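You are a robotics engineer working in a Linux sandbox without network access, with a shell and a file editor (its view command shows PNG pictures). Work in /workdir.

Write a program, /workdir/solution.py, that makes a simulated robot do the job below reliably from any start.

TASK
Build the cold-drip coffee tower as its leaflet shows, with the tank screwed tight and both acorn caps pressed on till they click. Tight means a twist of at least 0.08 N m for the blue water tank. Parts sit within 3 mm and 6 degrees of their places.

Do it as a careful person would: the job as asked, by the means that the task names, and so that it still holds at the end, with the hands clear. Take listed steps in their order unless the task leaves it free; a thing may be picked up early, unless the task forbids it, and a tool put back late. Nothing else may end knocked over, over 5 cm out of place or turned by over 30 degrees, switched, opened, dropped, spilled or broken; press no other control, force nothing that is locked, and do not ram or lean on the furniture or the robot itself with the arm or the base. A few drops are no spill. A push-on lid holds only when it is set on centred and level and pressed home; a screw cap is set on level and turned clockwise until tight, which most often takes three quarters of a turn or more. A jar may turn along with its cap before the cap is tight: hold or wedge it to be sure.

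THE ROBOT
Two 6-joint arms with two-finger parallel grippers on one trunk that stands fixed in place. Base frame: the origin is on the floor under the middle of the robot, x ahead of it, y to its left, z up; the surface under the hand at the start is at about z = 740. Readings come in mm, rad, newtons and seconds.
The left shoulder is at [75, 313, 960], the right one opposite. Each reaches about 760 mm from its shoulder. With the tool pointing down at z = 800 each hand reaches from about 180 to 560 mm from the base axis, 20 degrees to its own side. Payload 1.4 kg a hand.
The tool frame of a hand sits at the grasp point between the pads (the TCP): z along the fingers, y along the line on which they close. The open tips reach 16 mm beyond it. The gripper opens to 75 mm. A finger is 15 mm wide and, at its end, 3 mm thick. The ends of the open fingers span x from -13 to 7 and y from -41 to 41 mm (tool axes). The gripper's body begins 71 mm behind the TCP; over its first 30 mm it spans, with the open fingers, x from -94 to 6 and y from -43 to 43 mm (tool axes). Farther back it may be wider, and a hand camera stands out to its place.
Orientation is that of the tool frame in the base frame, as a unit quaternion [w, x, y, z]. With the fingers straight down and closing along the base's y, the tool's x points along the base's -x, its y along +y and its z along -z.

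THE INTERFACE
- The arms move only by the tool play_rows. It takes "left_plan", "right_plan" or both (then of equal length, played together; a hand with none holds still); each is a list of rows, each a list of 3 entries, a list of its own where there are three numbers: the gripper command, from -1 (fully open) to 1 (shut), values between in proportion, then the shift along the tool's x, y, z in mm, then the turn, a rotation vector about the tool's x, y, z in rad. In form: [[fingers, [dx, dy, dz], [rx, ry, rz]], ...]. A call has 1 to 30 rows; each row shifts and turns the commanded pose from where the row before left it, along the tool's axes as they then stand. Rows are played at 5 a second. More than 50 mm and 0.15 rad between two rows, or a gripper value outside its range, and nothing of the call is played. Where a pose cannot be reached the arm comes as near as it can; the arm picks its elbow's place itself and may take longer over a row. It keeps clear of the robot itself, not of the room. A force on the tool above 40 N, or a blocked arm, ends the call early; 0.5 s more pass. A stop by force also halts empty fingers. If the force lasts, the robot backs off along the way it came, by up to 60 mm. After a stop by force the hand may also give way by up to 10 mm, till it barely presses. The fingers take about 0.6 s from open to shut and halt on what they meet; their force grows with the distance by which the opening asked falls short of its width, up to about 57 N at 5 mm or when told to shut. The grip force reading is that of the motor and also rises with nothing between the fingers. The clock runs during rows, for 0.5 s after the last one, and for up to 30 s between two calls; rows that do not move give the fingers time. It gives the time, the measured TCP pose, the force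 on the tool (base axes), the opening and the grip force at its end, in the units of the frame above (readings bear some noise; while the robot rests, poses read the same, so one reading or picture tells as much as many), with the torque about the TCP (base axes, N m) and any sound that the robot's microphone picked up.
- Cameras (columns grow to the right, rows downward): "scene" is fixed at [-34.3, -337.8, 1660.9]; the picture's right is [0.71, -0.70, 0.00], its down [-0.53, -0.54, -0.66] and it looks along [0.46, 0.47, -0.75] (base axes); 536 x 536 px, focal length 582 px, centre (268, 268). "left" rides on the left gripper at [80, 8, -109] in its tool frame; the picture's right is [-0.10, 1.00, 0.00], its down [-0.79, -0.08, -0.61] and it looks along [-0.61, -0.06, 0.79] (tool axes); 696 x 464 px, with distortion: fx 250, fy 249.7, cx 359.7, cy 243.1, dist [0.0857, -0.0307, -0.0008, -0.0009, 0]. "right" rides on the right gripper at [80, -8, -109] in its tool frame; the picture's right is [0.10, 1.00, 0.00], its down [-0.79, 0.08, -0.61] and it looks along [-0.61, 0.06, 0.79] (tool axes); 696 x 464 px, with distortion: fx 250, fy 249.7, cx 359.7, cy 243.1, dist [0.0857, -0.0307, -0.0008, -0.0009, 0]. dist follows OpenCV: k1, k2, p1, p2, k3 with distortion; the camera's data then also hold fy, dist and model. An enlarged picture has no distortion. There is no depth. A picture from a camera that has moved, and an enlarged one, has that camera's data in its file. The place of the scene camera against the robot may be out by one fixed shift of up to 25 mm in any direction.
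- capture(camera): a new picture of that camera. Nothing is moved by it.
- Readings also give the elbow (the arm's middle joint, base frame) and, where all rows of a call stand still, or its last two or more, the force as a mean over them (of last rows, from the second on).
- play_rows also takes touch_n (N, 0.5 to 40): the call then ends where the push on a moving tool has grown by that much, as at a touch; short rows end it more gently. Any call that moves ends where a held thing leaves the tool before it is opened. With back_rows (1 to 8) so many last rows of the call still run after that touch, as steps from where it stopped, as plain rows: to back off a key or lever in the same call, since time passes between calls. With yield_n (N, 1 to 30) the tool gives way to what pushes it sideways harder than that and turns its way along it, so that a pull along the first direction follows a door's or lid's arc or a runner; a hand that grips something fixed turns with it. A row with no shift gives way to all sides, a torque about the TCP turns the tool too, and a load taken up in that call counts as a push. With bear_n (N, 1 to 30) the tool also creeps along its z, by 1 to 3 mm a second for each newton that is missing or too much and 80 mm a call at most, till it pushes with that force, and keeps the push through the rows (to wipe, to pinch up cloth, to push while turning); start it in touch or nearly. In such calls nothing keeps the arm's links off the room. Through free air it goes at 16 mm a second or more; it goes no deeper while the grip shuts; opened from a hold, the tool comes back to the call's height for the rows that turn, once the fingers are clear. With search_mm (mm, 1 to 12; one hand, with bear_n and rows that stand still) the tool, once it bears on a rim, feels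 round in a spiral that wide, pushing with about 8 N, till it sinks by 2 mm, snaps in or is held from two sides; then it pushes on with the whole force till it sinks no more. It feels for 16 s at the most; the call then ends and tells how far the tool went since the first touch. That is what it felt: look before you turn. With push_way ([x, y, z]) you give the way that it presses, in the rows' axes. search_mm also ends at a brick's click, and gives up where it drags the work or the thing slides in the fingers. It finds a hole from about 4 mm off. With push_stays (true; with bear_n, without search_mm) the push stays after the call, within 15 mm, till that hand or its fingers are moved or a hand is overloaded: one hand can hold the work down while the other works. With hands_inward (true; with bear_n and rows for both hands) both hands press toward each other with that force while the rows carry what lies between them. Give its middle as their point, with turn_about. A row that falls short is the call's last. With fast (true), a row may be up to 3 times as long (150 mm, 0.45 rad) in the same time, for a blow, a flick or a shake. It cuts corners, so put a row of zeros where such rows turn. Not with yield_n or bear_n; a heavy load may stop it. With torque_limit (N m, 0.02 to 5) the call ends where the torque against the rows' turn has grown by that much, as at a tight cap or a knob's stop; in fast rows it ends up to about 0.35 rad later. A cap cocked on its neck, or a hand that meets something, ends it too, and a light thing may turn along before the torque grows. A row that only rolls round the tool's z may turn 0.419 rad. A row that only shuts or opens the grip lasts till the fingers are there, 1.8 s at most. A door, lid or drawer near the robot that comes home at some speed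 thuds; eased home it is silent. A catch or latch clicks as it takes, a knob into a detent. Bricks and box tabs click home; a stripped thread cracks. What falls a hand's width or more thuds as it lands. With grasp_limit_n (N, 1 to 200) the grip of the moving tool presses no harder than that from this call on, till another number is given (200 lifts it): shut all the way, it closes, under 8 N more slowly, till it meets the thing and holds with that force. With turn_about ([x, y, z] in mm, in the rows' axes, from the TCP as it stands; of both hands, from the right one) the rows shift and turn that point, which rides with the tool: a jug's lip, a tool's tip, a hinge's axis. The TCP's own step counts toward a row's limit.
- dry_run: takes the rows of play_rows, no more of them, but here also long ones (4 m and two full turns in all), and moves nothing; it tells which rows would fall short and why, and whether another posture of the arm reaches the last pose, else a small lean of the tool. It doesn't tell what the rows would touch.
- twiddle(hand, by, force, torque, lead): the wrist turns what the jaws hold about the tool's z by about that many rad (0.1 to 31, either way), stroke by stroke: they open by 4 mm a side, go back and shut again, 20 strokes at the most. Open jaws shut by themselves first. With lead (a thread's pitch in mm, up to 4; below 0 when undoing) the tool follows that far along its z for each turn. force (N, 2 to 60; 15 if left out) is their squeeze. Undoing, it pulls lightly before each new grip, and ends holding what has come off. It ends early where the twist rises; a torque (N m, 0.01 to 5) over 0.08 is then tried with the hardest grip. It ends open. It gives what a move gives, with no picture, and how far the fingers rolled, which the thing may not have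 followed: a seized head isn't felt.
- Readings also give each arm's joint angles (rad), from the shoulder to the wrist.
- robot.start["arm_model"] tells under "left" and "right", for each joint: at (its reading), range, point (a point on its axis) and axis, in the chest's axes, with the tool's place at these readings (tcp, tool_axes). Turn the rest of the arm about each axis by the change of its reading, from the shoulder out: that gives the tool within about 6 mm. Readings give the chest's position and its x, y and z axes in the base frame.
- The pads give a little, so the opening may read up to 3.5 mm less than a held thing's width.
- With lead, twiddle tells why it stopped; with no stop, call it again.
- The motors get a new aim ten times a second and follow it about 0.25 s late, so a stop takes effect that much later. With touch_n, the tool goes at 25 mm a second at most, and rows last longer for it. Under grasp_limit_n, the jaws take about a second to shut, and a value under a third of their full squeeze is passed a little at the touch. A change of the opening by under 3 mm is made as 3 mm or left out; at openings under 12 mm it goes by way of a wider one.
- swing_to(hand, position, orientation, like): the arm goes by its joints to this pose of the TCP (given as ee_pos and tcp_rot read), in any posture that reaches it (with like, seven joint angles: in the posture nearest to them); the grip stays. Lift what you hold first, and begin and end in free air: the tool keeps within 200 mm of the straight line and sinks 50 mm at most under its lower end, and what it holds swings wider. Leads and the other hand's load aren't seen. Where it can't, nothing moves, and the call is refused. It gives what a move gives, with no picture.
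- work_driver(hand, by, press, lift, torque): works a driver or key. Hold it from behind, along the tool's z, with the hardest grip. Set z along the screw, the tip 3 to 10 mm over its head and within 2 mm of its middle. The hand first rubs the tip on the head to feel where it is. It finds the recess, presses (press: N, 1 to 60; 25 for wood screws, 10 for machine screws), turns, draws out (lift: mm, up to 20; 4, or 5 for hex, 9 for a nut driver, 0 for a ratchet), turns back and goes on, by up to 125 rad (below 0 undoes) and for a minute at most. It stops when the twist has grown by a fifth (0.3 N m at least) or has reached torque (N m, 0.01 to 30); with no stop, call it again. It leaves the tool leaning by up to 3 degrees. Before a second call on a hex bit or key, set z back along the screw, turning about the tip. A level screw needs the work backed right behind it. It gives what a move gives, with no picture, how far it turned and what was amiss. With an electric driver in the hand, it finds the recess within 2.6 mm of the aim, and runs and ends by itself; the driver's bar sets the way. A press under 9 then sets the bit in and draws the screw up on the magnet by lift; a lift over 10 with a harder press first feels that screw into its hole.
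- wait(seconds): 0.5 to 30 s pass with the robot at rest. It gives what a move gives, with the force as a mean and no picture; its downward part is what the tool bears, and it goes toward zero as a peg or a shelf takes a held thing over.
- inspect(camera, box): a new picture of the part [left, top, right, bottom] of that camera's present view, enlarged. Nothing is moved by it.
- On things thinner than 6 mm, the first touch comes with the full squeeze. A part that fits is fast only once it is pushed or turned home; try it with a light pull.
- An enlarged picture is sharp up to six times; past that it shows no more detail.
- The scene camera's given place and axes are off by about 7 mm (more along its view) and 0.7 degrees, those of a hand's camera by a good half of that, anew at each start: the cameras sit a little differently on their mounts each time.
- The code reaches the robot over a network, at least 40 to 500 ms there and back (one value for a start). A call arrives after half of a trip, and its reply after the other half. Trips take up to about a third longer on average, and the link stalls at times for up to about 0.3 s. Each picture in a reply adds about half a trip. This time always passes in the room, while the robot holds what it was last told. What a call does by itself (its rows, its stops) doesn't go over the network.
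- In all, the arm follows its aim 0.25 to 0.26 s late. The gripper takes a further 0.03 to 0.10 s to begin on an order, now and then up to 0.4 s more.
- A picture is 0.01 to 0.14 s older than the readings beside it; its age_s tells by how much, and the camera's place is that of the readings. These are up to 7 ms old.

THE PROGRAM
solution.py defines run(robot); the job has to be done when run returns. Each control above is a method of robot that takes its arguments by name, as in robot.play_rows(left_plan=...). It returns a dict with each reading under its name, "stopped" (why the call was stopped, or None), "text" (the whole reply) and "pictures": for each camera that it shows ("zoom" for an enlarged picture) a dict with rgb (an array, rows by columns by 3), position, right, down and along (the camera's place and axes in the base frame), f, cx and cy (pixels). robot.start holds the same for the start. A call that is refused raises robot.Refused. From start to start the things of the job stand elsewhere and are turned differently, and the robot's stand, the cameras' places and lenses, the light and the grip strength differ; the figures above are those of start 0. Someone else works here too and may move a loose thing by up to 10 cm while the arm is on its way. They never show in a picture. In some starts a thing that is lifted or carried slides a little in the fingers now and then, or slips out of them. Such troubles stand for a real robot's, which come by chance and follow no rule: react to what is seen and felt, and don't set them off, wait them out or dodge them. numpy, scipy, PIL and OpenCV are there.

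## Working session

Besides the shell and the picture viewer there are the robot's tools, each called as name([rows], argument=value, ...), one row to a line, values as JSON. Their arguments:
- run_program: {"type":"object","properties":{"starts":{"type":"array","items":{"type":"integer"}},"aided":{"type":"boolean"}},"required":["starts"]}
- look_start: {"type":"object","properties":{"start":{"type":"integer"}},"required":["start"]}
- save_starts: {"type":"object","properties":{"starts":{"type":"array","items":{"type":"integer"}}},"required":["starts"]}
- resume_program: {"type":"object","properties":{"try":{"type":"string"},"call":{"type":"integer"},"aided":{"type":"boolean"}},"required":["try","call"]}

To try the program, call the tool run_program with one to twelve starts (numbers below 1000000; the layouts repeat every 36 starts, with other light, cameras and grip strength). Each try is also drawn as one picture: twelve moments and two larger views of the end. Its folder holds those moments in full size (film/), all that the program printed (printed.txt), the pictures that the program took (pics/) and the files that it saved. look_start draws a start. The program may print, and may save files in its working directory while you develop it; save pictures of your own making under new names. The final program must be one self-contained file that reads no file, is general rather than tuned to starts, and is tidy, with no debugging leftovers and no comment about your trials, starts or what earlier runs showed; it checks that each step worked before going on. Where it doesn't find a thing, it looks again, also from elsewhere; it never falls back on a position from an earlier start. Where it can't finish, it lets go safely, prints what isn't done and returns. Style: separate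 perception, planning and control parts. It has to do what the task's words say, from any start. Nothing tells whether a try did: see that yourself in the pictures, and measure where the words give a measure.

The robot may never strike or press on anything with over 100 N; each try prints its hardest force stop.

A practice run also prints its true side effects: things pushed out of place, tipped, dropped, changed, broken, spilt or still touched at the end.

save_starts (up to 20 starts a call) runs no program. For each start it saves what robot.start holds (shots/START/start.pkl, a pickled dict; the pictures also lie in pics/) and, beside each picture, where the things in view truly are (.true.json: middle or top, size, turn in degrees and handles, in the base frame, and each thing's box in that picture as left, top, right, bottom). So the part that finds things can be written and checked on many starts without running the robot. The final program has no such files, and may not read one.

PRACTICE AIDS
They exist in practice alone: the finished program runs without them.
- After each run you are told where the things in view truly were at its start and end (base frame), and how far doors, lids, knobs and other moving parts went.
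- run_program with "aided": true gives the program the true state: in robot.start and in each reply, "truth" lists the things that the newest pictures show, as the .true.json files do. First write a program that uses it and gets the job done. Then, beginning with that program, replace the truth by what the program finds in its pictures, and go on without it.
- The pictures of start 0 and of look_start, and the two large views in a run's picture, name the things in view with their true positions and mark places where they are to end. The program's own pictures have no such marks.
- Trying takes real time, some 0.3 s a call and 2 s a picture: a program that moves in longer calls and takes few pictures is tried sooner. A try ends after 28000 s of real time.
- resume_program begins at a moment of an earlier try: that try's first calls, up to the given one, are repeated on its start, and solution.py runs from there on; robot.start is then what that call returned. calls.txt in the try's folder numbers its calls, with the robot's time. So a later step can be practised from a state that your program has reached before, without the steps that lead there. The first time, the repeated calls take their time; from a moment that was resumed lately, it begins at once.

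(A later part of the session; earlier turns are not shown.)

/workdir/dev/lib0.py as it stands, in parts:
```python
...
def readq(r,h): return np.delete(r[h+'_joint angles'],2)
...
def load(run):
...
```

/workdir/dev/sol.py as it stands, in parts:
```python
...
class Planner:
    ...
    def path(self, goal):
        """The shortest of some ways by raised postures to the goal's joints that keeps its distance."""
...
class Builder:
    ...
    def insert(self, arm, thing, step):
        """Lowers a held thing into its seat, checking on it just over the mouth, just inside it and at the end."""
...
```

```bash
cd /workdir && cat src/60_control.py; grep -n "TEXT" runs/101_start22/out.txt | cut -c1-300 | head; sed -n '614,624p' runs/101_start22/calls.txt | cut -c1-300
```

```text
# ======================================================================================
# Control: the joints are springs with friction, so the command has to lead the wanted pose
# ======================================================================================

CLICKS, POP = {"snap", "click"}, "pop"  # what is heard when a cap goes home, and when it comes off


class Arm:
    """Moves one hand by rows, and keeps track of the joint angles that it is commanded to."""
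    STIFFNESS = np.array([80.0, 80.0, 80.0, 10.0, 10.0, 10.0]) * 1000
    FRICTION_LAG = np.array([4.0, 12.0, 7.0, 7.0, 4.0, 4.0]) / 1000
    BRISK, STEADY, GENTLE, CREEP = 36.0, 24.0, 12.0, 4.0  # mm a row
    GAIN = 0.45  # the share of a miss that one call corrects
    STRIDE = 2.5  # a step down
    STALL, STALL_IN_AIR = 11.0, 25.0  # how far the command may go down while the tool stands still
    TURN_WEIGHT = 2.5  # what a turn of the tool counts against a turn of a joint
    MM_PER_RAD = 300.0
    MOST_ROWS = 30

    def __init__(self, robot, hand, hands, sounds):
        self.robot, self.hand, self.hands, self.sounds = robot, hand, hands, sounds
        self.command, self.jaws, self.in_step, self.trim = hand.joints, -1.0, True, np.zeros(6)

    def call(self, control, **arguments):
        try:
            reply = getattr(self.robot, control)(**arguments)
        except self.robot.Refused as refusal:
            raise Setback(f"the {self.hand.name} arm refused a move: {refusal}") from refusal
        for hand in self.hands:
            hand.read(reply)
        self.sounds.update(sound for sound in (*CLICKS, POP) if sound in str(reply.get("heard")))
        return reply

    def steps(self, route):
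        """The tool's steps, in its own axes, between sets of joint angles."""
        tools = [forward(self.hand.name, joints) for joints in route]
        return [inverse(first) @ last for first, last in zip(tools, tools[1:])]

    def play(self, commands, **options):
        """Plays a row for each set of joint angles; a call that ends early leaves the command where the arm is."""
        name, commands = self.hand.name, np.clip(commands, JOINT_LOW + 0.005, JOINT_HIGH - 0.005)
        for start in range(0, len(commands), self.MOST_ROWS):
            some = commands[start:start + self.MOST_ROWS]
            rows = [[self.jaws, step[:3, 3].tolist(), rotvec(step).tolist()] for step in self.steps([self.command, *some])]
            reply = self.call("play_rows", **{f"{name}_plan": rows}, **options)
            self.command = some[-1]
            if reply["stopped"] or "out of reach" in reply["text"]:
                self.command, self.in_step = self.hand.joints, False
                raise Setback(f"the {name} arm stopped: {reply['stopped'] or 'out of reach'}")

    def follow(self, route, pace):
        """Goes through sets of joint angles, easing in and out."""
        route = np.vstack([np.linspace(first, last, 8) for first, last in zip([self.command, *route], route)])
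        lengths = [max(norm(step[:3, 3]), self.MM_PER_RAD * norm(rotvec(step))) for step in self.steps(route)]
        marks = np.r_[0, np.cumsum(np.add(lengths, 1e-6))]
        count = int(marks[-1] / pace) + 3
        strides = np.minimum(np.minimum(np.arange(count), np.arange(count)[::-1]) + 1, 3)
        reached = np.cumsum(strides) / strides.sum() * marks[-1]
        self.play(np.array([np.interp(reached, marks, angles) for angles in route.T]).T)

    def regain_step(self):
        """Makes the command known again after a call has ended early; the hand has to be in free air."""
        if not self.in_step:
            tool = forward(self.hand.name, self.hand.joints)
            self.command, self.in_step = self.hand.joints, True
            self.call("swing_to", hand=self.hand.name, position=tool[:3, 3].tolist(),
                      orientation=np.roll(Rotation.from_matrix(tool[:3, :3]).as_quat(), 1).tolist(),
                      like=np.insert(self.hand.joints, 2, 0).tolist())

    def trace(self, tools, pace):
        """Goes through poses, leading each joint by its friction and by what it has lately fallen short."""
        route = np.array([self.hand.joints_for(tool)[0] for tool in tools])
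        self.follow(route + self.trim + self.FRICTION_LAG * np.tanh(np.gradient(route, axis=0) * len(route) / 0.005), pace)
        self.trim = self.trim + 0.15 * np.clip(route[-1] - self.hand.joints, -0.012, 0.012)

    def slide(self, tool, pace=GENTLE):
        """Goes in a straight line to a pose."""
        self.trace([blend(self.hand.pose, tool, share) for share in np.linspace(0, 1, 6)], pace)

    def correction(self, shift, point, tool):
        """A small change of the joints that shifts a point on the tool, while the tool turns toward a pose."""
        rows = np.vstack([self.hand.jacobian(point), self.TURN_WEIGHT * self.hand.joint_twists()[3:]])
        wanted = np.r_[shift, self.TURN_WEIGHT * self.GAIN * rotvec(tool @ inverse(self.hand.pose))]
        return np.linalg.solve(rows.T @ rows + np.eye(6), rows.T @ wanted)

    def nudge(self, shift, point, tool):
        self.play([self.command + self.correction(shift, point, tool)])

    def aim(self, tool, push, point):
        """The command that, but for friction, has the tool at a pose and pushing down at a point on it."""
        joints = self.hand.joints_for(tool)[0]
        return joints - push * self.hand.at(joints).jacobian(point)[2] / self.STIFFNESS

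    def advance(self, step, point, tool, pace):
        """Changes the command by a step, and by what keeps a point on the tool over where a pose has it."""
        self.follow([self.command + step + self.correction(self.GAIN * self.miss(tool, point) * LEVEL, point, tool)], pace)

    def bear(self, push, point, tool):
        """Pushes down harder by some newtons at a point on the tool, which is to keep a pose."""
        self.advance(self.aim(tool, push, point) - self.aim(tool, 0, point), point, tool, self.GENTLE)

    def turn(self, angle, push, point, tool):
        """Turns the tool on from a pose about the upright through the point at which it pushes; gives the new pose."""
        goal = turned(tool, angle * UP, apply(tool, point))
        self.advance(self.aim(goal, push, point) - self.aim(tool, push, point), point, tool, self.BRISK)
        return goal

    def miss(self, tool, point):
        """The way from a point on the tool to where a pose has it."""
        return apply(tool, point) - apply(self.hand.pose, point)

    def steer(self, tool, point, across, high, tries=14):
        """Brings a point on the tool to where a pose has it, within tolerances across and in height."""
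        self.slide(tool)
        for _ in range(tries):
            miss = self.miss(tool, point)
            if norm(miss[:2]) < across and abs(miss[2]) < high:
                return True
            self.nudge(miss * (0.6, 0.6, 0.9), point, tool)
        return False

    def lower(self, tool, point, mouth):
        """Lowers a point on the tool to where a pose has it, most closely on line at the height of a mouth.

        Where something holds it up, it stops and takes the push off again. Tells whether it got there.
        """
        lowest, behind = np.inf, 0.0
        for _ in range(50):
            miss, height = self.miss(tool, point), apply(self.hand.pose, point)[2] - mouth
            if miss[2] > -0.5:
                return True
            if height < lowest - 1.2:
                lowest, behind = height, 0.0
            if behind > (self.STALL if height < 2 else self.STALL_IN_AIR):
                break
            stride = self.STRIDE * (norm(miss[:2]) < 0.9 + 0.3 * abs(height))
            self.nudge(self.GAIN * miss * LEVEL - stride * UP, point, tool)
            behind += stride
        self.nudge(behind * UP, point, tool)
        return False

    def ease(self):
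        """Takes all push and twist off the tool."""
        self.follow([self.hand.joints], self.GENTLE)

    def rise(self):
        """Lifts the tool a little by the shoulder alone, so that it can't dip on the way."""
        self.play([self.command - [0, 1.8 * self.FRICTION_LAG[1], 0, 0, 0, 0]])

    def twist(self):
        """The clockwise twist (N m) about the upright that the last joint puts out, its own friction included."""
        lead = self.command[5] - self.hand.joints[5]
        return -self.STIFFNESS[5] / 1000 * lead / self.hand.joint_twists()[5, 5]

    def grips(self, width):
        return -4.5 < self.hand.opening - width < 2.5 and self.hand.squeeze > 4

    def open(self, width):
        self.jaws = 1 - 2 * width / FULL_OPENING
        self.play([self.command], grasp_limit_n=200)

    def shut(self, squeeze):
        self.jaws = 1.0
        self.play([self.command] * 2, grasp_limit_n=squeeze)
614 814.0 s inspect
615 814.3 s inspect
616 818.0 s play_rows
617 818.9 s play_rows
618 819.9 s play_rows
619 820.9 s play_rows
620 821.1 s inspect
621 821.5 s inspect
622 833.1 s wait
623 835.3 s play_rows
624 839.3 s play_rows
```

View /workdir/runs/101_start26/L/056.jpg

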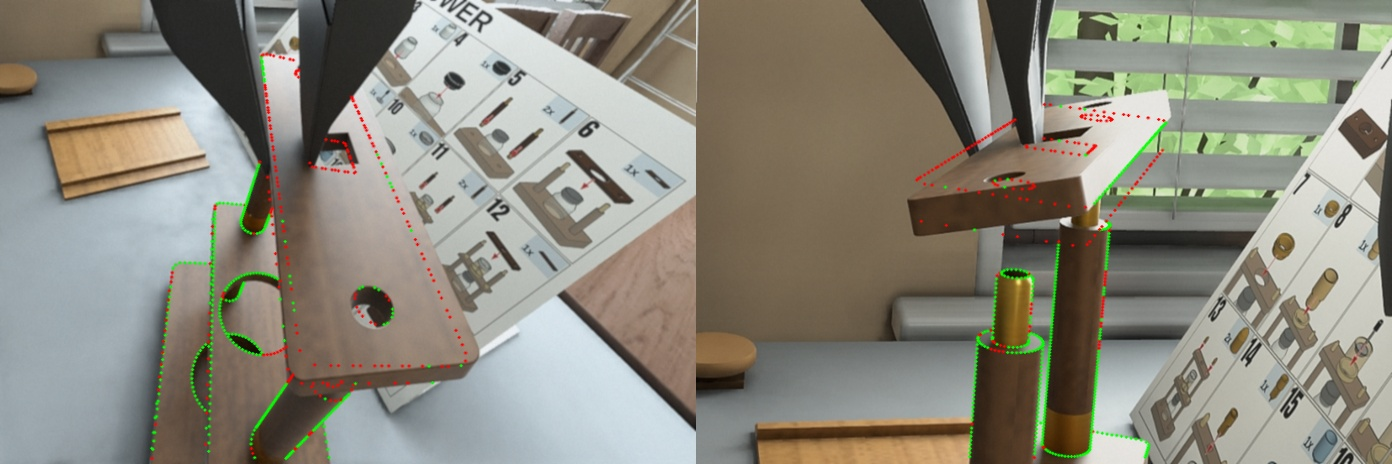

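```bash
cd /workdir && sed -n 1,60p dev/lib0.py | cut -c1-200; cat > tmp/j.py <<'E'
import sys; sys.path.insert(0,'/workdir/dev')
import lib0, numpy as np
np.set_printoptions(precision=3, suppress=True, linewidth=200)
L=lib0.load('101_start22')
print(type(L), len(L))
for i in range(610,626):
    e=L[i]
    print(i, {k:(v if k!='r' else None) for k,v in e.items()} if isinstance(e,dict) else e[:2])
E
python3 tmp/j.py 2>&1 | cut -c1-600 | head -40
```

```text
import numpy as np, pickle, time
from scipy.spatial.transform import Rotation as Rot
np.set_printoptions(precision=3,suppress=True,linewidth=200)
SIDE={'left':1,'right':-1}
def rv(v): return Rot.from_rotvec(v).as_matrix()
def vr(R): return Rot.from_matrix(R).as_rotvec()
def pose(R,t):
    T=np.eye(4);T[:3,:3]=R;T[:3,3]=t;return T
def inv(T): return pose(T[:3,:3].T,-T[:3,:3].T@T[:3,3])
R0=np.array([[0,0,1.],[0,1,0],[-1,0,0]])
LO=np.array([-2.583,-1.535,0.035,-1.535,0.035,-2.059]);HI=np.array([3.019,2.059,3.054,1.535,3.106,2.059])
def fk(hand,q):
    s=SIDE[hand]
    a=q[1]+q[2];b=a+q[3]
    r=20+264*np.sin(q[1])+245*np.sin(a)-60*np.cos(a)+74.05*np.sin(b)
    z=264*np.cos(q[1])+245*np.cos(a)+60*np.sin(a)+74.05*np.cos(b)
    Y=rv([0,0,-s*q[0]])
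    R=Y@rv([0,b-np.pi/2,0])@rv([0,0,s*(q[4]-np.pi/2)])@rv([-s*q[5],0,0])@R0
    return pose(R,np.array([60,300*s,960])+Y@[r,0,z]+R@[44,0,166.3])
def ik(hand,T):
    s=SIDE[hand];R=T[:3,:3]
    W=T[:3,3]-R@[44,0,166.3]-[60,300*s,960]
    yaw=np.arctan2(W[1],W[0])
    M=rv([0,0,-yaw])@R@R0.T
    p,y,x=Rot.from_matrix(M).as_euler('YZX')
    b=p+np.pi/2
    r=np.hypot(W[0],W[1])-20-74.05*np.sin(b);z=W[2]-74.05*np.cos(b)
    L=np.hypot(245,60);d=np.hypot(r,z)
    c=(d*d-264**2-L*L)/(2*264*L)
    if abs(c)>1: return None
    e=np.arccos(c)
    q2=np.arctan2(r,z)-np.arctan2(L*np.sin(e),264+L*c)
    q3=e+np.arctan2(60,245)
    q=np.array([-s*yaw,q2,q3,b-q2-q3,np.pi/2+s*y,-s*x])
    if (q<LO).any() or (q>HI).any(): return None
    return q
def tool(p,tilt=0,az=0,roll=0):
    t,a,r=np.radians([tilt,az,roll])
    return pose(rv([0,0,a])@rv([0,-t,0])@np.diag([-1.,1,-1])@rv([0,0,r]),p)
def readpose(r,h):
    q=r[h+'_tcp_rot'];return pose(Rot.from_quat(list(q[1:])+[q[0]]).as_matrix(),r[h+'_ee_pos'])
def readq(r,h): return np.delete(r[h+'_joint angles'],2)
def campose(p): return pose(np.array([p['right'],p['down'],p['along']]).T,p['position'])
class Rec:
    def __init__(s,robot):
        s._r=robot;s.start=robot.start;s.Refused=robot.Refused;s.f=open('log.pkl','wb');s.tag=None
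        s._put('start',{},robot.start)
    def _put(s,name,kw,r):
        r=dict(r);r['pictures']={c:{k:v for k,v in p.items() if k!='rgb'} for c,p in r.get('pictures',{}).items()}
        pickle.dump(dict(name=name,kw=kw,r=r,tag=s.tag),s.f);s.f.flush()
    def __getattr__(s,name):
        def f(**kw):
            r=getattr(s._r,name)(**kw);s._put(name,kw,r);return r
        return f
def load(run):
    import glob
    out=[]
    with open(run+'/log.pkl','rb') as f:
        while True:
            try: out.append(pickle.load(f))
Traceback (most recent call last):
  File "/workdir/tmp/j.py", line 4, in <module>
    L=lib0.load('101_start22')
  File "/workdir/dev/lib0.py", line 58, in load
    with open(run+'/log.pkl','rb') as f:
         ~~~~^^^^^^^^^^^^^^^^^^^^^
FileNotFoundError: [Errno 2] No such file or directory: '101_start22/log.pkl'
```

```bash
cd /workdir && cat > tmp/j.py <<'E'
import sys; sys.path.insert(0,'/workdir/dev')
import lib0, numpy as np
np.set_printoptions(precision=3, suppress=True, linewidth=200)
L=lib0.load('runs/101_start22')
for i in range(608,625):
    e=L[i]; r=e['r']
    if e['name']=='inspect': continue
    print(i, e['name'], 'cmd before', e['tag']['before'], 'q', lib0.readq(r,'left'), np.array(r['left_ee_pos']), np.array(r['left_wrist_force']), r['stopped'], np.round(e['kw'].get('left_plan',[[0,[0],[0]]])[0][1],1), np.round(e['kw'].get('left_plan',[[0,[0],[0]]])[0][2],3))
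print(L[619]['r']['text'])
E
python3 tmp/j.py 2>&1 | cut -c1-400 | head -50; sed -n 60,167p src/10_geometry.py
```

```text
608 play_rows cmd before [ 0.265  0.711  1.161  1.176  1.434 -1.092] q [ 0.267  0.599  1.096  1.023  1.47  -1.119] [550.3 189.3 977.9] [ 1.1 -0.2 18. ] None [ 0.8 -0.9  2. ] [ 0.005  0.002 -0.002]
609 play_rows cmd before [ 0.265  0.714  1.166  1.174  1.433 -1.091] q [ 0.269  0.599  1.098  1.016  1.473 -1.117] [551.4 188.5 977.6] [-1.1  0.7 16.6] None [ 0.7 -1.   1.9] [ 0.006  0.002 -0.002]
610 play_rows cmd before [ 0.264  0.716  1.169  1.175  1.432 -1.09 ] q [ 0.265  0.599  1.1    1.014  1.473 -1.117] [551.7 190.2 977.6] [-0.2 -0.9 16.5] None [ 0.5 -1.1 -0.6] [ 0.005  0.    -0.003]
611 play_rows cmd before [ 0.264  0.716  1.167  1.181  1.43  -1.089] q [ 0.267  0.599  1.1    1.014  1.473 -1.117] [551.5 189.5 977.5] [-0.3 -0.8 17. ] None [-0.1 -1.3 -0.5] [ 0.006  0.    -0.001]
612 play_rows cmd before [ 0.264  0.716  1.165  1.188  1.428 -1.088] q [ 0.267  0.6    1.093  1.025  1.47  -1.117] [550.  189.3 977.5] [-0.6  0.1 16.3] None [ 0.1 -1.2 -0.5] [ 0.006  0.    -0.001]
613 play_rows cmd before [ 0.264  0.717  1.162  1.196  1.425 -1.087] q [ 0.267  0.595  1.107  1.019  1.47  -1.117] [548.8 189.8 976. ] [ 1.3 -0.2 16.7] None [ 0.7 -0.9  2. ] [ 0.005  0.002 -0.002]
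616 play_rows cmd before [ 0.264  0.719  1.166  1.195  1.424 -1.086] q [ 0.265  0.602  1.094  1.025  1.47  -1.117] [550.3 190.3 976.7] [-3.3  1.1 15.8] None [-0.  1.  0.] [-0.    -0.    -0.007]
617 play_rows cmd before [ 0.262  0.725  1.156  1.199  1.424 -1.081] q [ 0.265  0.604  1.091  1.025  1.47  -1.108] [550.6 189.9 976.2] [-1.7  0.1 15.7] None [0.4 0.  2.1] [ 0.004  0.002 -0.006]
618 play_rows cmd before [ 0.262  0.732  1.154  1.199  1.424 -1.076] q [ 0.265  0.606  1.096  1.018  1.471 -1.108] [551.4 190.2 975.1] [-1.8  0.5 17.3] None [ 0.6 -0.1  2.1] [ 0.004  0.002 -0.004]
619 play_rows cmd before [ 0.261  0.737  1.154  1.198  1.424 -1.073] q [ 0.264  0.735  1.155  1.154  1.435 -1.086] [500.5 198.1 891. ] [-0.2 -0.8  1.3] None [ 0.6 -0.5  2. ] [ 0.005  0.002 -0.003]
622 wait cmd before [ 0.261  0.742  1.154  1.199  1.424 -1.072] q [ 0.264  0.744  1.155  1.18   1.426 -1.08 ] [492.6 198.4 887.1] [ 3.3 -1.3 -0.3] None [0] [0]
623 play_rows cmd before [ 0.261  0.742  1.154  1.199  1.424 -1.072] q [ 0.265  0.745  0.955  1.377  1.426 -1.082] [492.7 197.6 936.6] [-2.1  0.9 -0.3] None [-1.6  2.1 -1.7] [-0.01  -0.005  0.006]
624 play_rows cmd before [0.755 0.15  1.521 0.791 1.533 0.01 ] q [ 0.264  0.745  0.955  1.377  1.426 -1.082] [492.7 197.7 936.5] [-3.5  0.6 -1.2] None [0] [0]
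time_s: 820.9
left_ee_pos: [500.5, 198.1, 891.0]
left_tcp_rot: [0.072, 0.625, 0.776, -0.043]
left_wrist_force: [-0.2, -0.8, 1.3]
left_moment: [-0.2, -0.26, -0.07]
left_width: 14.3
left_grip_force: 36.9
left_joint angles: [0.264, 0.735, 0.0, 1.155, 1.154, 1.435, -1.086]
left_elbow: [250.1, 249.0, 1156.1]
right_ee_pos: [361.7, -5.3, 1042.2]
right_tcp_rot: [0.298, -0.351, 0.876, 0.14]
right_wrist_force: [-1.7, -3.4, -1.4]
right_moment: [0.0, 0.0, 0.03]
right_width: 75.0
right_grip_force: 0.0
right_joint angles: [0.757, 0.141, 0.0, 1.525, 0.805, 1.531, 0.007]
right_elbow: [101.9, -261.0, 1221.0]
left joints allow a turn about the tool's z of: [0.873, -3.142]
chest position: [-0.0, 0.1, 959.9]
chest axes: [[1.0, 0.0, -0.0001], [0.0, 1.0, 0.0], [0.0001, 0.0, 1.0]]
def apply(frame, points):
    return np.asarray(points) @ frame[:3, :3].T + frame[:3, 3]


def shifted(frame, shift):
    return pose(frame[:3, 3] + shift, frame[:3, :3])


def turned(frame, turn, centre):
    """The frame turned by a rotation vector about a point, both in base axes."""
    return pose(centre, turn) @ shifted(frame, -np.asarray(centre))


def blend(first, last, share):
    step = inverse(first) @ last
    return first @ pose(step[:3, 3] * share, rotvec(step) * share)


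def norm(vectors):
    return np.sqrt(np.sum(np.square(vectors), axis=-1))


def unit(vectors):
    return vectors / (norm(vectors)[..., None] + 1e-12)


def wrapped(angle, period=2 * np.pi):
    return (angle + period / 2) % period - period / 2


def yaw_of(frame):
    return np.arctan2(frame[1, 0], frame[0, 0])


def heading_of(tool):
    return np.arctan2(tool[1, 2], tool[0, 2])


def tilt_of(frame):
    return np.arccos(np.clip(frame[2, 2], -1, 1))


def upright(frame):
    """The frame set upright by the shortest turn."""
    return turned(frame, unit(np.cross(frame[:3, 2], UP)) * tilt_of(frame), frame[:3, 3])


def adjoint(frame):
    """Maps a small shift and turn in the frame's own axes to a twist about the base origin."""
    result = np.zeros((6, 6))
    result[:3, :3] = result[3:, 3:] = frame[:3, :3]
    result[:3, 3:] = np.cross(frame[:3, 3], frame[:3, :3].T).T
    return result


def tool_pose(position, tilt, heading, roll=0.0):
    """The tool leaning by tilt from straight down toward heading; at no roll the jaws are level."""
    return pose(position, rot(heading * UP) @ rot([0, np.pi - tilt, 0]) @ rot(roll * UP))


def bearing(hand, point):
    return np.arctan2(point[1] - SHOULDER[hand][1], point[0] - SHOULDER[hand][0])


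def chain(hand, joints):
    """The tool's pose, and a point and the axis of each of the six joints."""
    side = SIDE[hand]
    plane = rot(-side * joints[0] * UP)
    upper, fore, wrist = (plane @ rot([0, pitch, 0]) for pitch in np.cumsum(joints[1:4]) - np.pi / 2)
    links = [SHOULDER[hand], plane[:, 0] * SHOULDER_OUT, upper[:, 0] * UPPER_ARM,
             fore @ [FOREARM, 0, FOREARM_RISE], wrist[:, 0] * WRIST_LINK, np.zeros(3)]
    points = np.cumsum(links, axis=0)
    tool = wrist @ rot(side * (joints[4] - np.pi / 2) * UP) @ rot([-side * joints[5], 0, 0]) @ TOOL_AXES
    axes = np.array([-side * UP, plane[:, 1], plane[:, 1], plane[:, 1], side * wrist[:, 2], -side * tool[:, 2]])
    return pose(points[5] + tool @ WRIST_TO_TCP, tool), points, axes


def forward(hand, joints):
    return chain(hand, joints)[0]


def solve_joints(hand, tools):
    """Joint angles for one tool pose or a stack of them, and how far (rad) they stay from any limit."""
    side = SIDE[hand]
    axes = tools[..., :3, :3]
    x, y, z = np.moveaxis(tools[..., :3, 3] - axes @ WRIST_TO_TCP - SHOULDER[hand], -1, 0)
    yaw = np.arctan2(y, x)
    axes = axes @ TOOL_AXES.T
    cos, sin = np.cos(yaw)[..., None], np.sin(yaw)[..., None]
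    ahead = cos * axes[..., 0, :] + sin * axes[..., 1, :]
    across = cos * axes[..., 1, :] - sin * axes[..., 0, :]
    pitch = np.arctan2(-axes[..., 2, 0], ahead[..., 0]) + np.pi / 2
    out = np.hypot(x, y) - SHOULDER_OUT - WRIST_LINK * np.sin(pitch)
    high = z - WRIST_LINK * np.cos(pitch)
    stretch = (out ** 2 + high ** 2 - UPPER_ARM ** 2 - FOREARM_SPAN ** 2) / (2 * UPPER_ARM * FOREARM_SPAN)
    bend = np.arccos(np.clip(stretch, -1, 1))
    shoulder = np.arctan2(out, high) - np.arctan2(np.sin(bend), UPPER_ARM / FOREARM_SPAN + np.cos(bend))
    elbow = bend + STRAIGHT_ELBOW
    joints = np.stack([-side * yaw, shoulder, elbow, pitch - shoulder - elbow,
                       np.pi / 2 + side * np.arcsin(np.clip(across[..., 0], -1, 1)),
                       side * np.arctan2(across[..., 2], across[..., 1])], axis=-1)
    room = np.minimum(joints - JOINT_LOW, JOINT_HIGH - joints).min(axis=-1)
    return joints, np.minimum(room, np.where(stretch < 1, bend / 4, 1 - stretch))


def travel(step):
    """About how far (mm) a change of the joint angles moves the hand's fastest point."""
    return norm(step * np.array([500, 450, 350, 250, 220, 200]))
```

```bash
cd /workdir && diff tmp/src_w15/30_kit.py src/30_kit.py; diff tmp/src_w15/50_planning.py src/50_planning.py; diff tmp/src_w15/70_job.py src/70_job.py; cat dev/synth.py | head -80
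```

```text
41,42c41,42
<     "tank": Lathe([(0, 0), (9, 0), (9, 10), (28.05, 10), (28.05, 60.7), (25.2, 60.7), (25.2, 14), (0, 14)], [4, 5],
<                   clear=True),
---
>     "tank": Lathe([(0, 0), (8, 0), (8, 11.5), (26.55, 11.5), (28.05, 14.5), (28.05, 60.7), (25.2, 60.7), (25.2, 14.5),
>                    (0, 14.5)], [5, 6], clear=True),
63a64,66
>     tilts: range = range(10, 81, 5)  # by how many degrees the hand may tilt about the line of its jaws
>     leans: tuple = (0, 0)  # for each height of the tips, by how many degrees the hand leans across it
>     aside: tuple = (0, 0)  # where it is held, if that is beside its middle, with one finger in its hole
81c84,85
<     "round-hole shelf": Part("two-pin post", 98, 57.5, (-2, -5, 2), 35, np.pi),
---
>     "round-hole shelf": Part("two-pin post", 98, 57.5, (-2, -5, -5, 2), 35, np.pi,
>                              tilts=range(-45, 46, 15), leans=(0, 7, 13, 0)),
87c91,92
<     "square-hole shelf": Part("socket post", 86, 47.5, (-2, -5, 2), 35, np.pi),
---
>     "square-hole shelf": Part("socket post", 86, 16.5, (-2, -5, 4, 2), 35, np.pi, gap=4,
>                               tilts=range(7, 22, 7), leans=(20, 30, 0, 13), aside=(-2, 16.6)),
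87c87
<         """What it costs the arm to take all these poses; infinite if it can't."""
---
>         """What it costs the arm to take all these poses, the more if it has had setbacks in them; infinite if it can't."""
91c91,93
<         return 60 * max(0.22 - min(rooms), 0) ** 2 + 0.6 * (joints[0][4] - np.pi / 2) ** 2 + 0.25 * joints[0][5] ** 2
---
>         wrist = 0.6 * (joints[0][4] - np.pi / 2) ** 2 + 0.25 * joints[0][5] ** 2
>         setbacks = sum(travel(joints - postures[self.hand.name]).min() < 60 for postures in self.scene.setbacks)
>         return 60 * max(0.22 - min(rooms), 0) ** 2 + wrist + 0.2 * setbacks ** 2
186c188,189
<         for swing, dip, distance in itertools.product(np.arange(-60, 61, 15) * DEG, np.array([15, 28, 40]) * DEG, (270, 340, 430)):
---
>         swings, dips = np.arange(-60, 61, 15) * DEG, np.array([15, 28, 40]) * DEG
>         for swing, dip, distance in itertools.product(swings, dips, (270, 340, 430, 510, 600)):
204,205c207
<     tilts = np.arange(-45, 46, 15) if board else np.arange(10, 81, 5)
<     leans = np.array([0, -7, 7, -13, 13] if board else [0]) * DEG
---
>     sides = (1, -1) if board else (1,)
207,211c209,212
<     for tilt, lean, heading, (rank, tips) in itertools.product(tilts * DEG, leans, headings, enumerate(part.tips)):
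<         grip = pose(turn=(lean, 0, 0)) @ tool_pose((0, 0, 0), tilt, heading) @ pose(-PINCH)
<         lowest = min(apply(grip, FINGERS[side][0].skin + (0, side * part.width / 2, 0))[:, 2].min() for side in FINGERS)
<         if bool(lean) == (tips < -3):
<             yield 1.5 * tilt ** 2 + 3 * abs(lean) + 0.3 * rank, shifted(grip, (tips - lowest) * UP)
---
>     for tilt, side, heading, (rank, tips) in itertools.product(np.multiply(part.tilts, DEG), sides, headings, enumerate(part.tips)):
>         middle = pose((part.aside[0], side * part.aside[1], SHAPES[name].height / 2), (-side * part.leans[rank] * DEG, 0, 0))
>         grip = middle @ tool_pose((0, 0, 0), tilt, heading) @ pose(-PINCH)
>         yield 1.5 * tilt ** 2 + 0.4 * rank, shifted(grip, (tips - tip_height(name, grip)) * middle[:3, 2] / middle[2, 2])
21,22c21,22
< TIGHT_PUSH, TIGHT_WIND = 18, 8 * DEG
< MOST_TWIST = 0.6  # N m as read, friction included
---
> TIGHT_PUSH, TIGHT_WIND = 18, 6 * DEG
> MOST_TWIST = 0.9  # N m as read, friction included
270c270
<             angle = min(max(left, 3 * DEG), TIGHT_WIND + 2 * DEG - max(wind, 0) if near_seat else 24 * DEG)
---
>             angle = min(max(left, 3 * DEG), TIGHT_WIND + 3 * DEG - max(wind, 0) if near_seat else 24 * DEG)
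351c351
<         self.check_standing(arm, shelf, 6)
---
>         self.check_standing(arm, shelf, 8)
354c354
<         """Brings a thing to where the left hand can take it."""
---
>         """Brings a thing to where the left hand can take it in a grip that suits its seat."""
356,362c356
<         if name == "square-hole shelf" and thing.position[2] > TABLE_Z + 6:
<             near_end = min(apply(self.scene.tray, [(0, 63, 12), (0, -63, 12)]), key=lambda end: end[0])
<             if norm(near_end - thing.position) > 30:
<                 return self.draw(self.arms["left"], thing, (near_end - thing.position) * LEVEL)
<         if name.endswith("post"):
<             if end < 0:
<                 raise Setback(f"the {name} is out of reach")
---
>         if name in POSTS and end > 0:
366c360
<         for arm in reversed(self.arms.values()):
---
>         for arm in reversed(self.arms.values()) if name not in POSTS else []:
372a367,369
>         near_end = min(apply(self.scene.tray, [(0, 63, 12), (0, -63, 12)]), key=lambda end: end[0])
>         if step == TOP and thing.position[2] > TABLE_Z + 6 and norm(near_end - thing.position) > 30:
>             return self.draw(self.arms["left"], thing, (near_end - thing.position) * LEVEL)
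455a453
>         self.scene.setbacks.append({name: hand.joints for name, hand in self.hands.items()})
469c467
<         trouble, self.doubted = None, set()
---
>         trouble, self.doubted, self.scene.setbacks = None, set(), []
"""mock runs on recombined layouts"""
import sys; sys.path.insert(0,'/workdir/dev')
from mock import *
N=[72,73,74,39,4,77,42,7,80,46,83,84,85,14,51,52,89,90,55,*range(20,32)]
def scene(n): return pickle.load(open(f'/workdir/tmp/scene{n}.pkl','rb'))
def make(seed):
    r=np.random.default_rng(seed)
    while True:
        S=scene(r.choice(N));S.hands=scene(r.choice(N)).hands;b=S.named('base')[0]
        A=scene(r.choice(N));grp=('rack',*POSTS);S.things=[t for t in S.things if t.name not in grp]+[t for t in A.things if t.name in grp]
        S.stand(b,pose((r.uniform(488,570),r.uniform(165,245),TABLE_Z),r.uniform(55,122)*DEG*UP))
        ok=True
        for t in (b,S.named('rack')[0]):
            P=apply(t.pose,t.shape.skin)
            for sh,f in S.fixtures[2:]+[(u.shape,u.pose) for u in S.things if u is not t and not(u.name in POSTS and t is not b)]:
                ok&=sh.distance(apply(inverse(f),P)).min()>15
        if ok: return S
init=Builder.__init__
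def short(self,robot): init(self,robot);self.thread_left=0.5
Builder.__init__=short
if __name__=='__main__':
    for a in sys.argv[1:]:
        S=make(int(a[1:])) if a[0]=='s' else scene(a);b=S.named('base')[0];k=S.named('rack')[0]
        play(S,'%s b%d,%d,%d r%d,%d,%d'%(a,*b.position[:2],yaw_of(b.pose)%np.pi/DEG,*k.position[:2],yaw_of(k.pose)%np.pi/DEG));sys.stdout.flush()
```

```bash
cd /workdir && grep -h "FAIL\|Trying" runs/101_start*/out.txt | cut -c1-170 | grep -v square | head -30; echo; awk '/socket post/{f=1} f' runs/101_start122/out.txt | cut -c1-220 | head -25; cat src/44_scene.py src/43_finder.py
```

```text
FAIL Lost("the socket post isn't where it should be") [('build', 2053), ('put_in', 2016), ('fetch', 2009), ('pick', 1753), ('check_grip', 1763)]
Trying again: the socket post isn't where it should be.
Trying again: not found: socket post.
Trying again: not found: socket post.
Trying again: not found: socket post.

STEP ('socket post', 1)
  look 25 c216 t284 cpu0.1 socket  sup 0.82 moved [1.6 3.4 0.1 0.  0.  0. ] hand 2.5
   steer 15 False [ 0.6  1.5 -0.7] rot [ 0.2  0.1 -0. ]
   shut left 0.0 tilt 70 head -57 hand moved [-2.2  1.1  0.6 -0.5 -0.5  0.4]
FAIL Lost("the socket post isn't where it should be") [('build', 2053), ('put_in', 2016), ('fetch', 2009), ('pick', 1753), ('check_grip', 1763)]
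Trying again: the socket post isn't where it should be.
Trying again: not found: socket post.
Trying again: not found: socket post.
Trying again: not found: socket post.
Stopped: not found: socket post.
Not done: socket post, socket post, square-hole shelf.


class Setback(Exception):
    """A step didn't come out as planned."""


class Lost(Setback):
    """A thing isn't where it was taken to be."""

    def __init__(self, thing):
        super().__init__(f"the {thing.name} isn't where it should be")
        self.thing = thing


class Scene:
    """What is known of the table: the things of the kit, the tower so far and the fixed surroundings."""
    # For each thing that can be found by itself: its foot's height over the table, and the support that proves it.
    FINDABLE = {"base": (0, 0.5), "round-hole shelf": (12, 0.55), "square-hole shelf": (12, 0.6), "rack": (0, 0.5),
                "block": (0, 0.45), "cork pad": (12, 0.33), "carafe": (0, 0.35), "funnel": (0, 0.45), "collar": (0, 0.45),
                "cup": (0, 0.32), "filter": (0, 0.35), "dish": (0, 0.4), "valve": (9, 0.4), "tank": (30, 0.35),
                "lid": (0, 0.42), "acorn cap": (0, 0.42)}
    WALL_Y = 700.0

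    def __init__(self, hands):
        self.hands, self.things, self.tower, self.tray = hands, [], {}, None
        self.setbacks = []  # for each setback of the step in hand, the joints that both arms had
        self.fixtures = [(cuboid((200, 1200), (-900, 900), (600, TABLE_Z), 500), np.eye(4)),
                         (cuboid((-500, 1200), (self.WALL_Y, 900), (0, 2000), 500), np.eye(4))]

    def named(self, name):
        return [thing for thing in self.things if thing.name == name]

    def loose(self, name):
        return [thing for thing in self.named(name) if thing not in self.tower.values()]

    def held_by(self, hand):
        """The thing in a hand's jaws, then what hangs on that."""
        return sorted((thing for thing in self.things if hand in thing.lineage()), key=lambda thing: len(thing.lineage()))

    def screens(self):
        """All that a camera can't see through."""
        solids = [(thing.shape, thing.pose) for thing in self.things if not thing.shape.clear]
        return solids + [solid for hand in self.hands.values() for solid in hand.solids()]

    def stand(self, thing, frame, doubt=2.0):
        """Notes that a thing stands upright at a pose, with a doubt (mm, degrees) as to where on the table."""
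        thing.settle(upright(frame), (doubt, doubt, 0.5, 0, 0, doubt * isinstance(thing.shape, Plate)))
        if thing not in self.things:
            self.things.append(thing)

    def forget(self, thing):
        self.things = [other for other in self.things if other is not thing]
        self.tower = {step: part for step, part in self.tower.items() if part is not thing}

    def seat(self, name, end):
        """Where a part belongs, and the part of the tower that takes it."""
        part = PARTS[name]
        hosts = [(host, at) for (kind, at), host in self.tower.items() if kind == part.host and at * end >= 0]
        mouths = [apply(host.pose, (0 if at else end * POST_X, 0, part.seat + part.entry)) for host, at in hosts]
        along = mouths[0] - mouths[1] if len(hosts) == 2 else hosts[0][0].pose[:3, 0]
        return pose(np.mean(mouths, axis=0) - part.entry * UP, np.arctan2(along[1], along[0]) * UP), hosts[0][0]

    def straighten(self):
        """Expects the tower to stand plumb where its base was last seen, with each free part within the play of its seat."""
        for step, thing in self.tower.items():
            if step == BASE:
                self.stand(thing, shifted(thing.pose, (TABLE_Z - thing.position[2]) * UP))
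            elif not isinstance(thing.lineage()[-1], Hand):
                (seat, host), part = self.seat(*step), PARTS[thing.name]
                spread = (PLAY, PLAY, 1.0 if part.proud else 0.4, 0.5, 0.5, 0.7 * bool(part.period))
                thing.settle(shifted(seat, np.clip(self.height(thing, step), 0, part.proud) * UP), spread, host)

    def height(self, thing, step):
        """How far a thing is above the seat of a step."""
        return thing.position[2] - self.seat(*step)[0][2, 3]

    def install(self, thing, step):
        """Notes that a thing sits in the seat of a step."""
        self.stand(thing, thing.pose)
        self.tower[step] = thing
        self.straighten()

    def hang_valve(self, thread_left):
        """Notes that the valve, turned clockwise by its play, is about to go up with the tank."""
        valve, tank, drop = self.tower[VALVE], self.tower[TANK], PARTS["tank"].seat + thread_left
        turn = yaw_of(self.seat(*VALVE)[0]) - VALVE_PLAY - yaw_of(tank.pose)
        valve.settle(tank.pose @ pose(-drop * UP, turn * UP), (0.15, 0.15, 0.4, 0.3, 0.3, 3), tank)

    def place_camera(self, view):
        """Finds the play of a view's arm from the known things in it."""
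        screens = [(thing.shape, thing.pose) for thing in self.things if not thing.shape.clear]
        Fit([view.hand]).add([view], self.things, screens + view.hand.solids(), search=True)

    def examine(self, views, name, frame, doubt):
        """Fits an upright thing near a pose to the views; gives its support and its pose."""
        body = Body(name, SHAPES[name])
        body.settle(frame, (doubt, doubt, 0.5, 0, 0, 2 * isinstance(body.shape, Plate)))
        others = [thing for thing in self.things if thing.name != name or norm(thing.position - body.position) > 10]
        screens = [(thing.shape, thing.pose) for thing in [body, *others] if not thing.shape.clear]
        fit = Fit([body])
        for view in views:
            fit.add([view], [body], view.hand.solids() + screens)
        fit.refine((4, 3, 2))
        support = fit.support(body)
        body.deviation[2] = 0
        return support, body.pose

    def sightings(self, finder, name, rigour):
        """The poses in which the finder's views show a thing of a kind on its holder or on the table, the surest first."""
        holder, proof = self.FINDABLE[name]
        for foot in sorted({holder, 0}, reverse=True):
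            frames = finder.propose(SHAPES[name], TABLE_Z + foot, 8 if name == "acorn cap" else 3)
            found = sorted((self.examine(finder.views, name, frame, 3) for frame in frames), key=lambda option: -option[0])
            if found[0][0] > rigour * proof:
                return [frame for support, frame in found if support > rigour * proof]
        return []

    def posts_in_rack(self, views, name):
        """The poses of the racked posts of a kind; two of a kind share an end, the one that the views bear out."""
        options = [(0, [])]
        for rack, way in itertools.product(self.named("rack"), (1, -1)):
            posts = [(kind, *self.examine(views, kind, rack.pose @ pose((way * along, 0, foot)), 1.5))
                     for kind, along, foot in RACKED]
            options.append((sum(support for _, support, _ in posts),
                            [frame for kind, support, frame in posts if kind == name and support > 0.4]))
        return max(options, key=lambda option: option[0])[1]

    def missing(self):
        return [name for name in [*self.FINDABLE, *POSTS] if len(self.named(name)) < 1 + (name in PAIRED)]

    def take_stock(self, views, rigour=1.0):
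        """Looks in the views for all that is missing of the kit, asking for a share of the usual proof."""
        finder = Finder(views, (250, -340), (850, 730))
        for name in self.missing():
            for frame in self.posts_in_rack(views, name) if name in POSTS else self.sightings(finder, name, rigour):
                if name in self.missing() and all(norm(frame[:3, 3] - thing.position) > 10 for thing in self.things):
                    self.stand(Body(name, SHAPES[name]), frame)

    def add_holders(self):
        """Adds what the cork and the shelves lie on, and turns the valve's hidden square as its block is turned."""
        cork, lower, upper, valve, block = (self.named(name)[0] for name in (
            "cork pad", "round-hole shelf", "square-hole shelf", "valve", "block"))
        self.tray = pose([*(lower.position + upper.position)[:2] / 2, TABLE_Z], lower.pose[:3, :3])
        self.fixtures += [(piece, self.tray) for piece in TRAY] + [(CORK_STAND, pose([*cork.position[:2], TABLE_Z]))]
        self.stand(valve, pose(valve.position, block.pose[:3, :3]))

    def found_tower(self):
        """Makes the base the tower's first part, with its end 1 to the left."""
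        base = self.named("base")[0]
        self.stand(base, pose(base.position, yaw_of(base.pose) % np.pi * UP))
        self.tower = {BASE: base, **self.tower}
        self.straighten()

    def add_leaflet(self, spots):
        """Adds the leaflet as a slab: the leaning plane that holds the most spots of texture behind the kit."""
        spots = spots[np.all((spots > (600, -60, TABLE_Z + 30)) & (spots < (1050, self.WALL_Y - 40, 1050)), axis=1)]
        triples = spots[np.random.default_rng(0).integers(len(spots), size=(500, 3))]
        normals = unit(np.cross(triples[:, 1] - triples[:, 0], triples[:, 2] - triples[:, 0]))
        on_plane = np.abs(np.einsum("nmi,ni->nm", spots - triples[:, :1], normals)) < 5
        spots = spots[on_plane[np.argmax(on_plane.sum(axis=1) * (np.abs(normals[:, 0]) > 0.6))]]
        normal = np.linalg.svd(spots - spots.mean(axis=0), full_matrices=False)[2][2]
        normal *= np.sign(normal[0])
        level = unit(np.cross(UP, normal))
        frame = pose(spots.mean(axis=0), np.c_[normal, level, np.cross(normal, level)])
        low, high = np.percentile(apply(inverse(frame), spots), (0.5, 99.5), axis=0)
        self.fixtures.append((cuboid((0, 60), (low[1] - 40, high[1] + 40), (-300, high[2] + 60), 500), frame))


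class Eyes:
    """Takes pictures with the hand cameras and brings the scene into line with them."""

    def __init__(self, robot, scene):
        self.robot, self.scene = robot, scene

    def view(self, hand, box):
        return View(self.robot.inspect(camera=hand.name, box=box)["pictures"]["zoom"], hand)

    def close_up(self, hand, points):
        """An enlarged view that takes in the points."""
        lens = self.robot.start["pictures"][hand.name]
        size = np.array(lens["rgb"].shape[1::-1])
        local = apply(inverse(hand.pose @ hand.mount), points)
        pixels = local[:, :2] / np.maximum(local[:, 2:], 20) * lens["f"] + (lens["cx"], lens["cy"])
        margin = 22 * lens["f"] / np.median(norm(local))
        half = size / 2 * np.clip(np.max((np.ptp(pixels, axis=0) + 2 * margin) / size), 1 / 5.5, 1)
        centre = np.clip((pixels.min(axis=0) + pixels.max(axis=0)) / 2, half, size - half)
        return self.view(hand, np.rint([*(centre - half), *(centre + half)]).astype(int).tolist())

    def look(self, hands, points, groups):
        """Fits groups of bodies to close-ups of the points, beginning with the camera that gives the better fit."""
        views = [self.close_up(hand, points) for hand in hands]
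        fit = Fit(list(dict.fromkeys([*hands, *(link for group in groups for body in group for link in body.lineage())])))
        before, results = fit.state(), []
        for order in itertools.permutations(views[::-1]):
            fit.restore(before)
            fit.seek(order, groups, self.scene.screens)
            supports = [fit.support(*group, view=view) for group in groups for view in views]
            results.append((sum(supports), fit.state()))
            if min(supports) > 0.7:
                break
        fit.restore(max(results, key=lambda result: result[0])[1])
        return fit


class Finder:
    """Proposes places for upright shapes from maps of the edges that many views agree on at each height."""
    CELL, LEVEL = 1.25, 3.0

    def __init__(self, views, low, high):
        self.views, self.low = views, np.array(low, float)
        self.size = tuple(int(span / self.CELL) for span in np.subtract(high, low))
        self.masks = [view.free_of_gripper() for view in views]
        self.maps = {}

    def edge_map(self, level):
        if level not in self.maps:
            total, weight = 0.0, 0.3
            for view, mask in zip(self.views, self.masks):
                camera = inverse(view.camera)
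                lens = np.array([[view.focal, 0, view.centre[0]], [0, view.focal, view.centre[1]], [0, 0, 1]])
                warp = lens @ np.c_[camera[:3, :2] * self.CELL, apply(camera, [*self.low, level * self.LEVEL])]
                image, seen = (cv2.warpPerspective(source, warp, self.size, flags=cv2.INTER_LINEAR | cv2.WARP_INVERSE_MAP)
                               for source in (view.image, mask))
                eye = view.camera[:3, 3] - [*self.low, level * self.LEVEL]
                x, y = (((np.arange(self.size[k]) * self.CELL - eye[k]) / eye[2]).astype(np.float32) for k in (0, 1))
                share = cv2.erode(seen, np.ones((7, 7), np.uint8)) / (1 + (x ** 2 + y[:, None] ** 2) ** 2)
                total = total + edge_field(image, 2 * Outline.FAINTEST) * share[..., None]
                weight = weight + share
            self.maps[level] = (total / weight[..., None]).astype(np.float16)
        return self.maps[level].astype(np.float32)

    def merits(self, rows):
        """For each cell, how well the edge rows (point and tangent about the origin) lie on the maps there."""
        half = int(np.abs(rows[:, :2]).max() / self.CELL) + 2
        levels, total = np.rint(rows[:, 2] / self.LEVEL), 0.0
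        for level in np.unique(levels):
            some = rows[levels == level]
            stamp = np.zeros((2 * half + 1, 2 * half + 1, 2), np.float32)
            cells = np.rint(some[:, :2] / self.CELL).astype(int) + half
            np.add.at(stamp, (cells[:, 1], cells[:, 0]), -doubled(some[:, 3:5]))
            total = total + cv2.matchTemplate(cv2.copyMakeBorder(self.edge_map(level), *[half] * 4, 0), stamp, cv2.TM_CCORR)
        return total / len(rows)

    def propose(self, shape, foot, count):
        """The likeliest poses of a shape whose foot is at a given height."""
        rows = shape.top_edges(self.CELL)
        best, yaws = np.full(self.size[::-1], -1.0), np.zeros(self.size[::-1])
        for yaw in np.arange(0, np.pi, 3.5 / shape.radius) if isinstance(shape, Plate) else [0.0]:
            frame = pose(foot * UP, yaw * UP)
            merits = self.merits(np.c_[apply(frame, rows[:, :3]), rows[:, 3:] @ frame[:3, :3].T])
            yaws[merits > best] = yaw
            best = np.maximum(best, merits)
        frames = []
        for _ in range(count):
            cell = cv2.minMaxLoc(best)[3]
            frames.append(pose([*(self.low + np.multiply(cell, self.CELL)), foot], yaws[cell[::-1]] * UP))
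            cv2.circle(best, cell, 5, -1, -1)
        return frames
```

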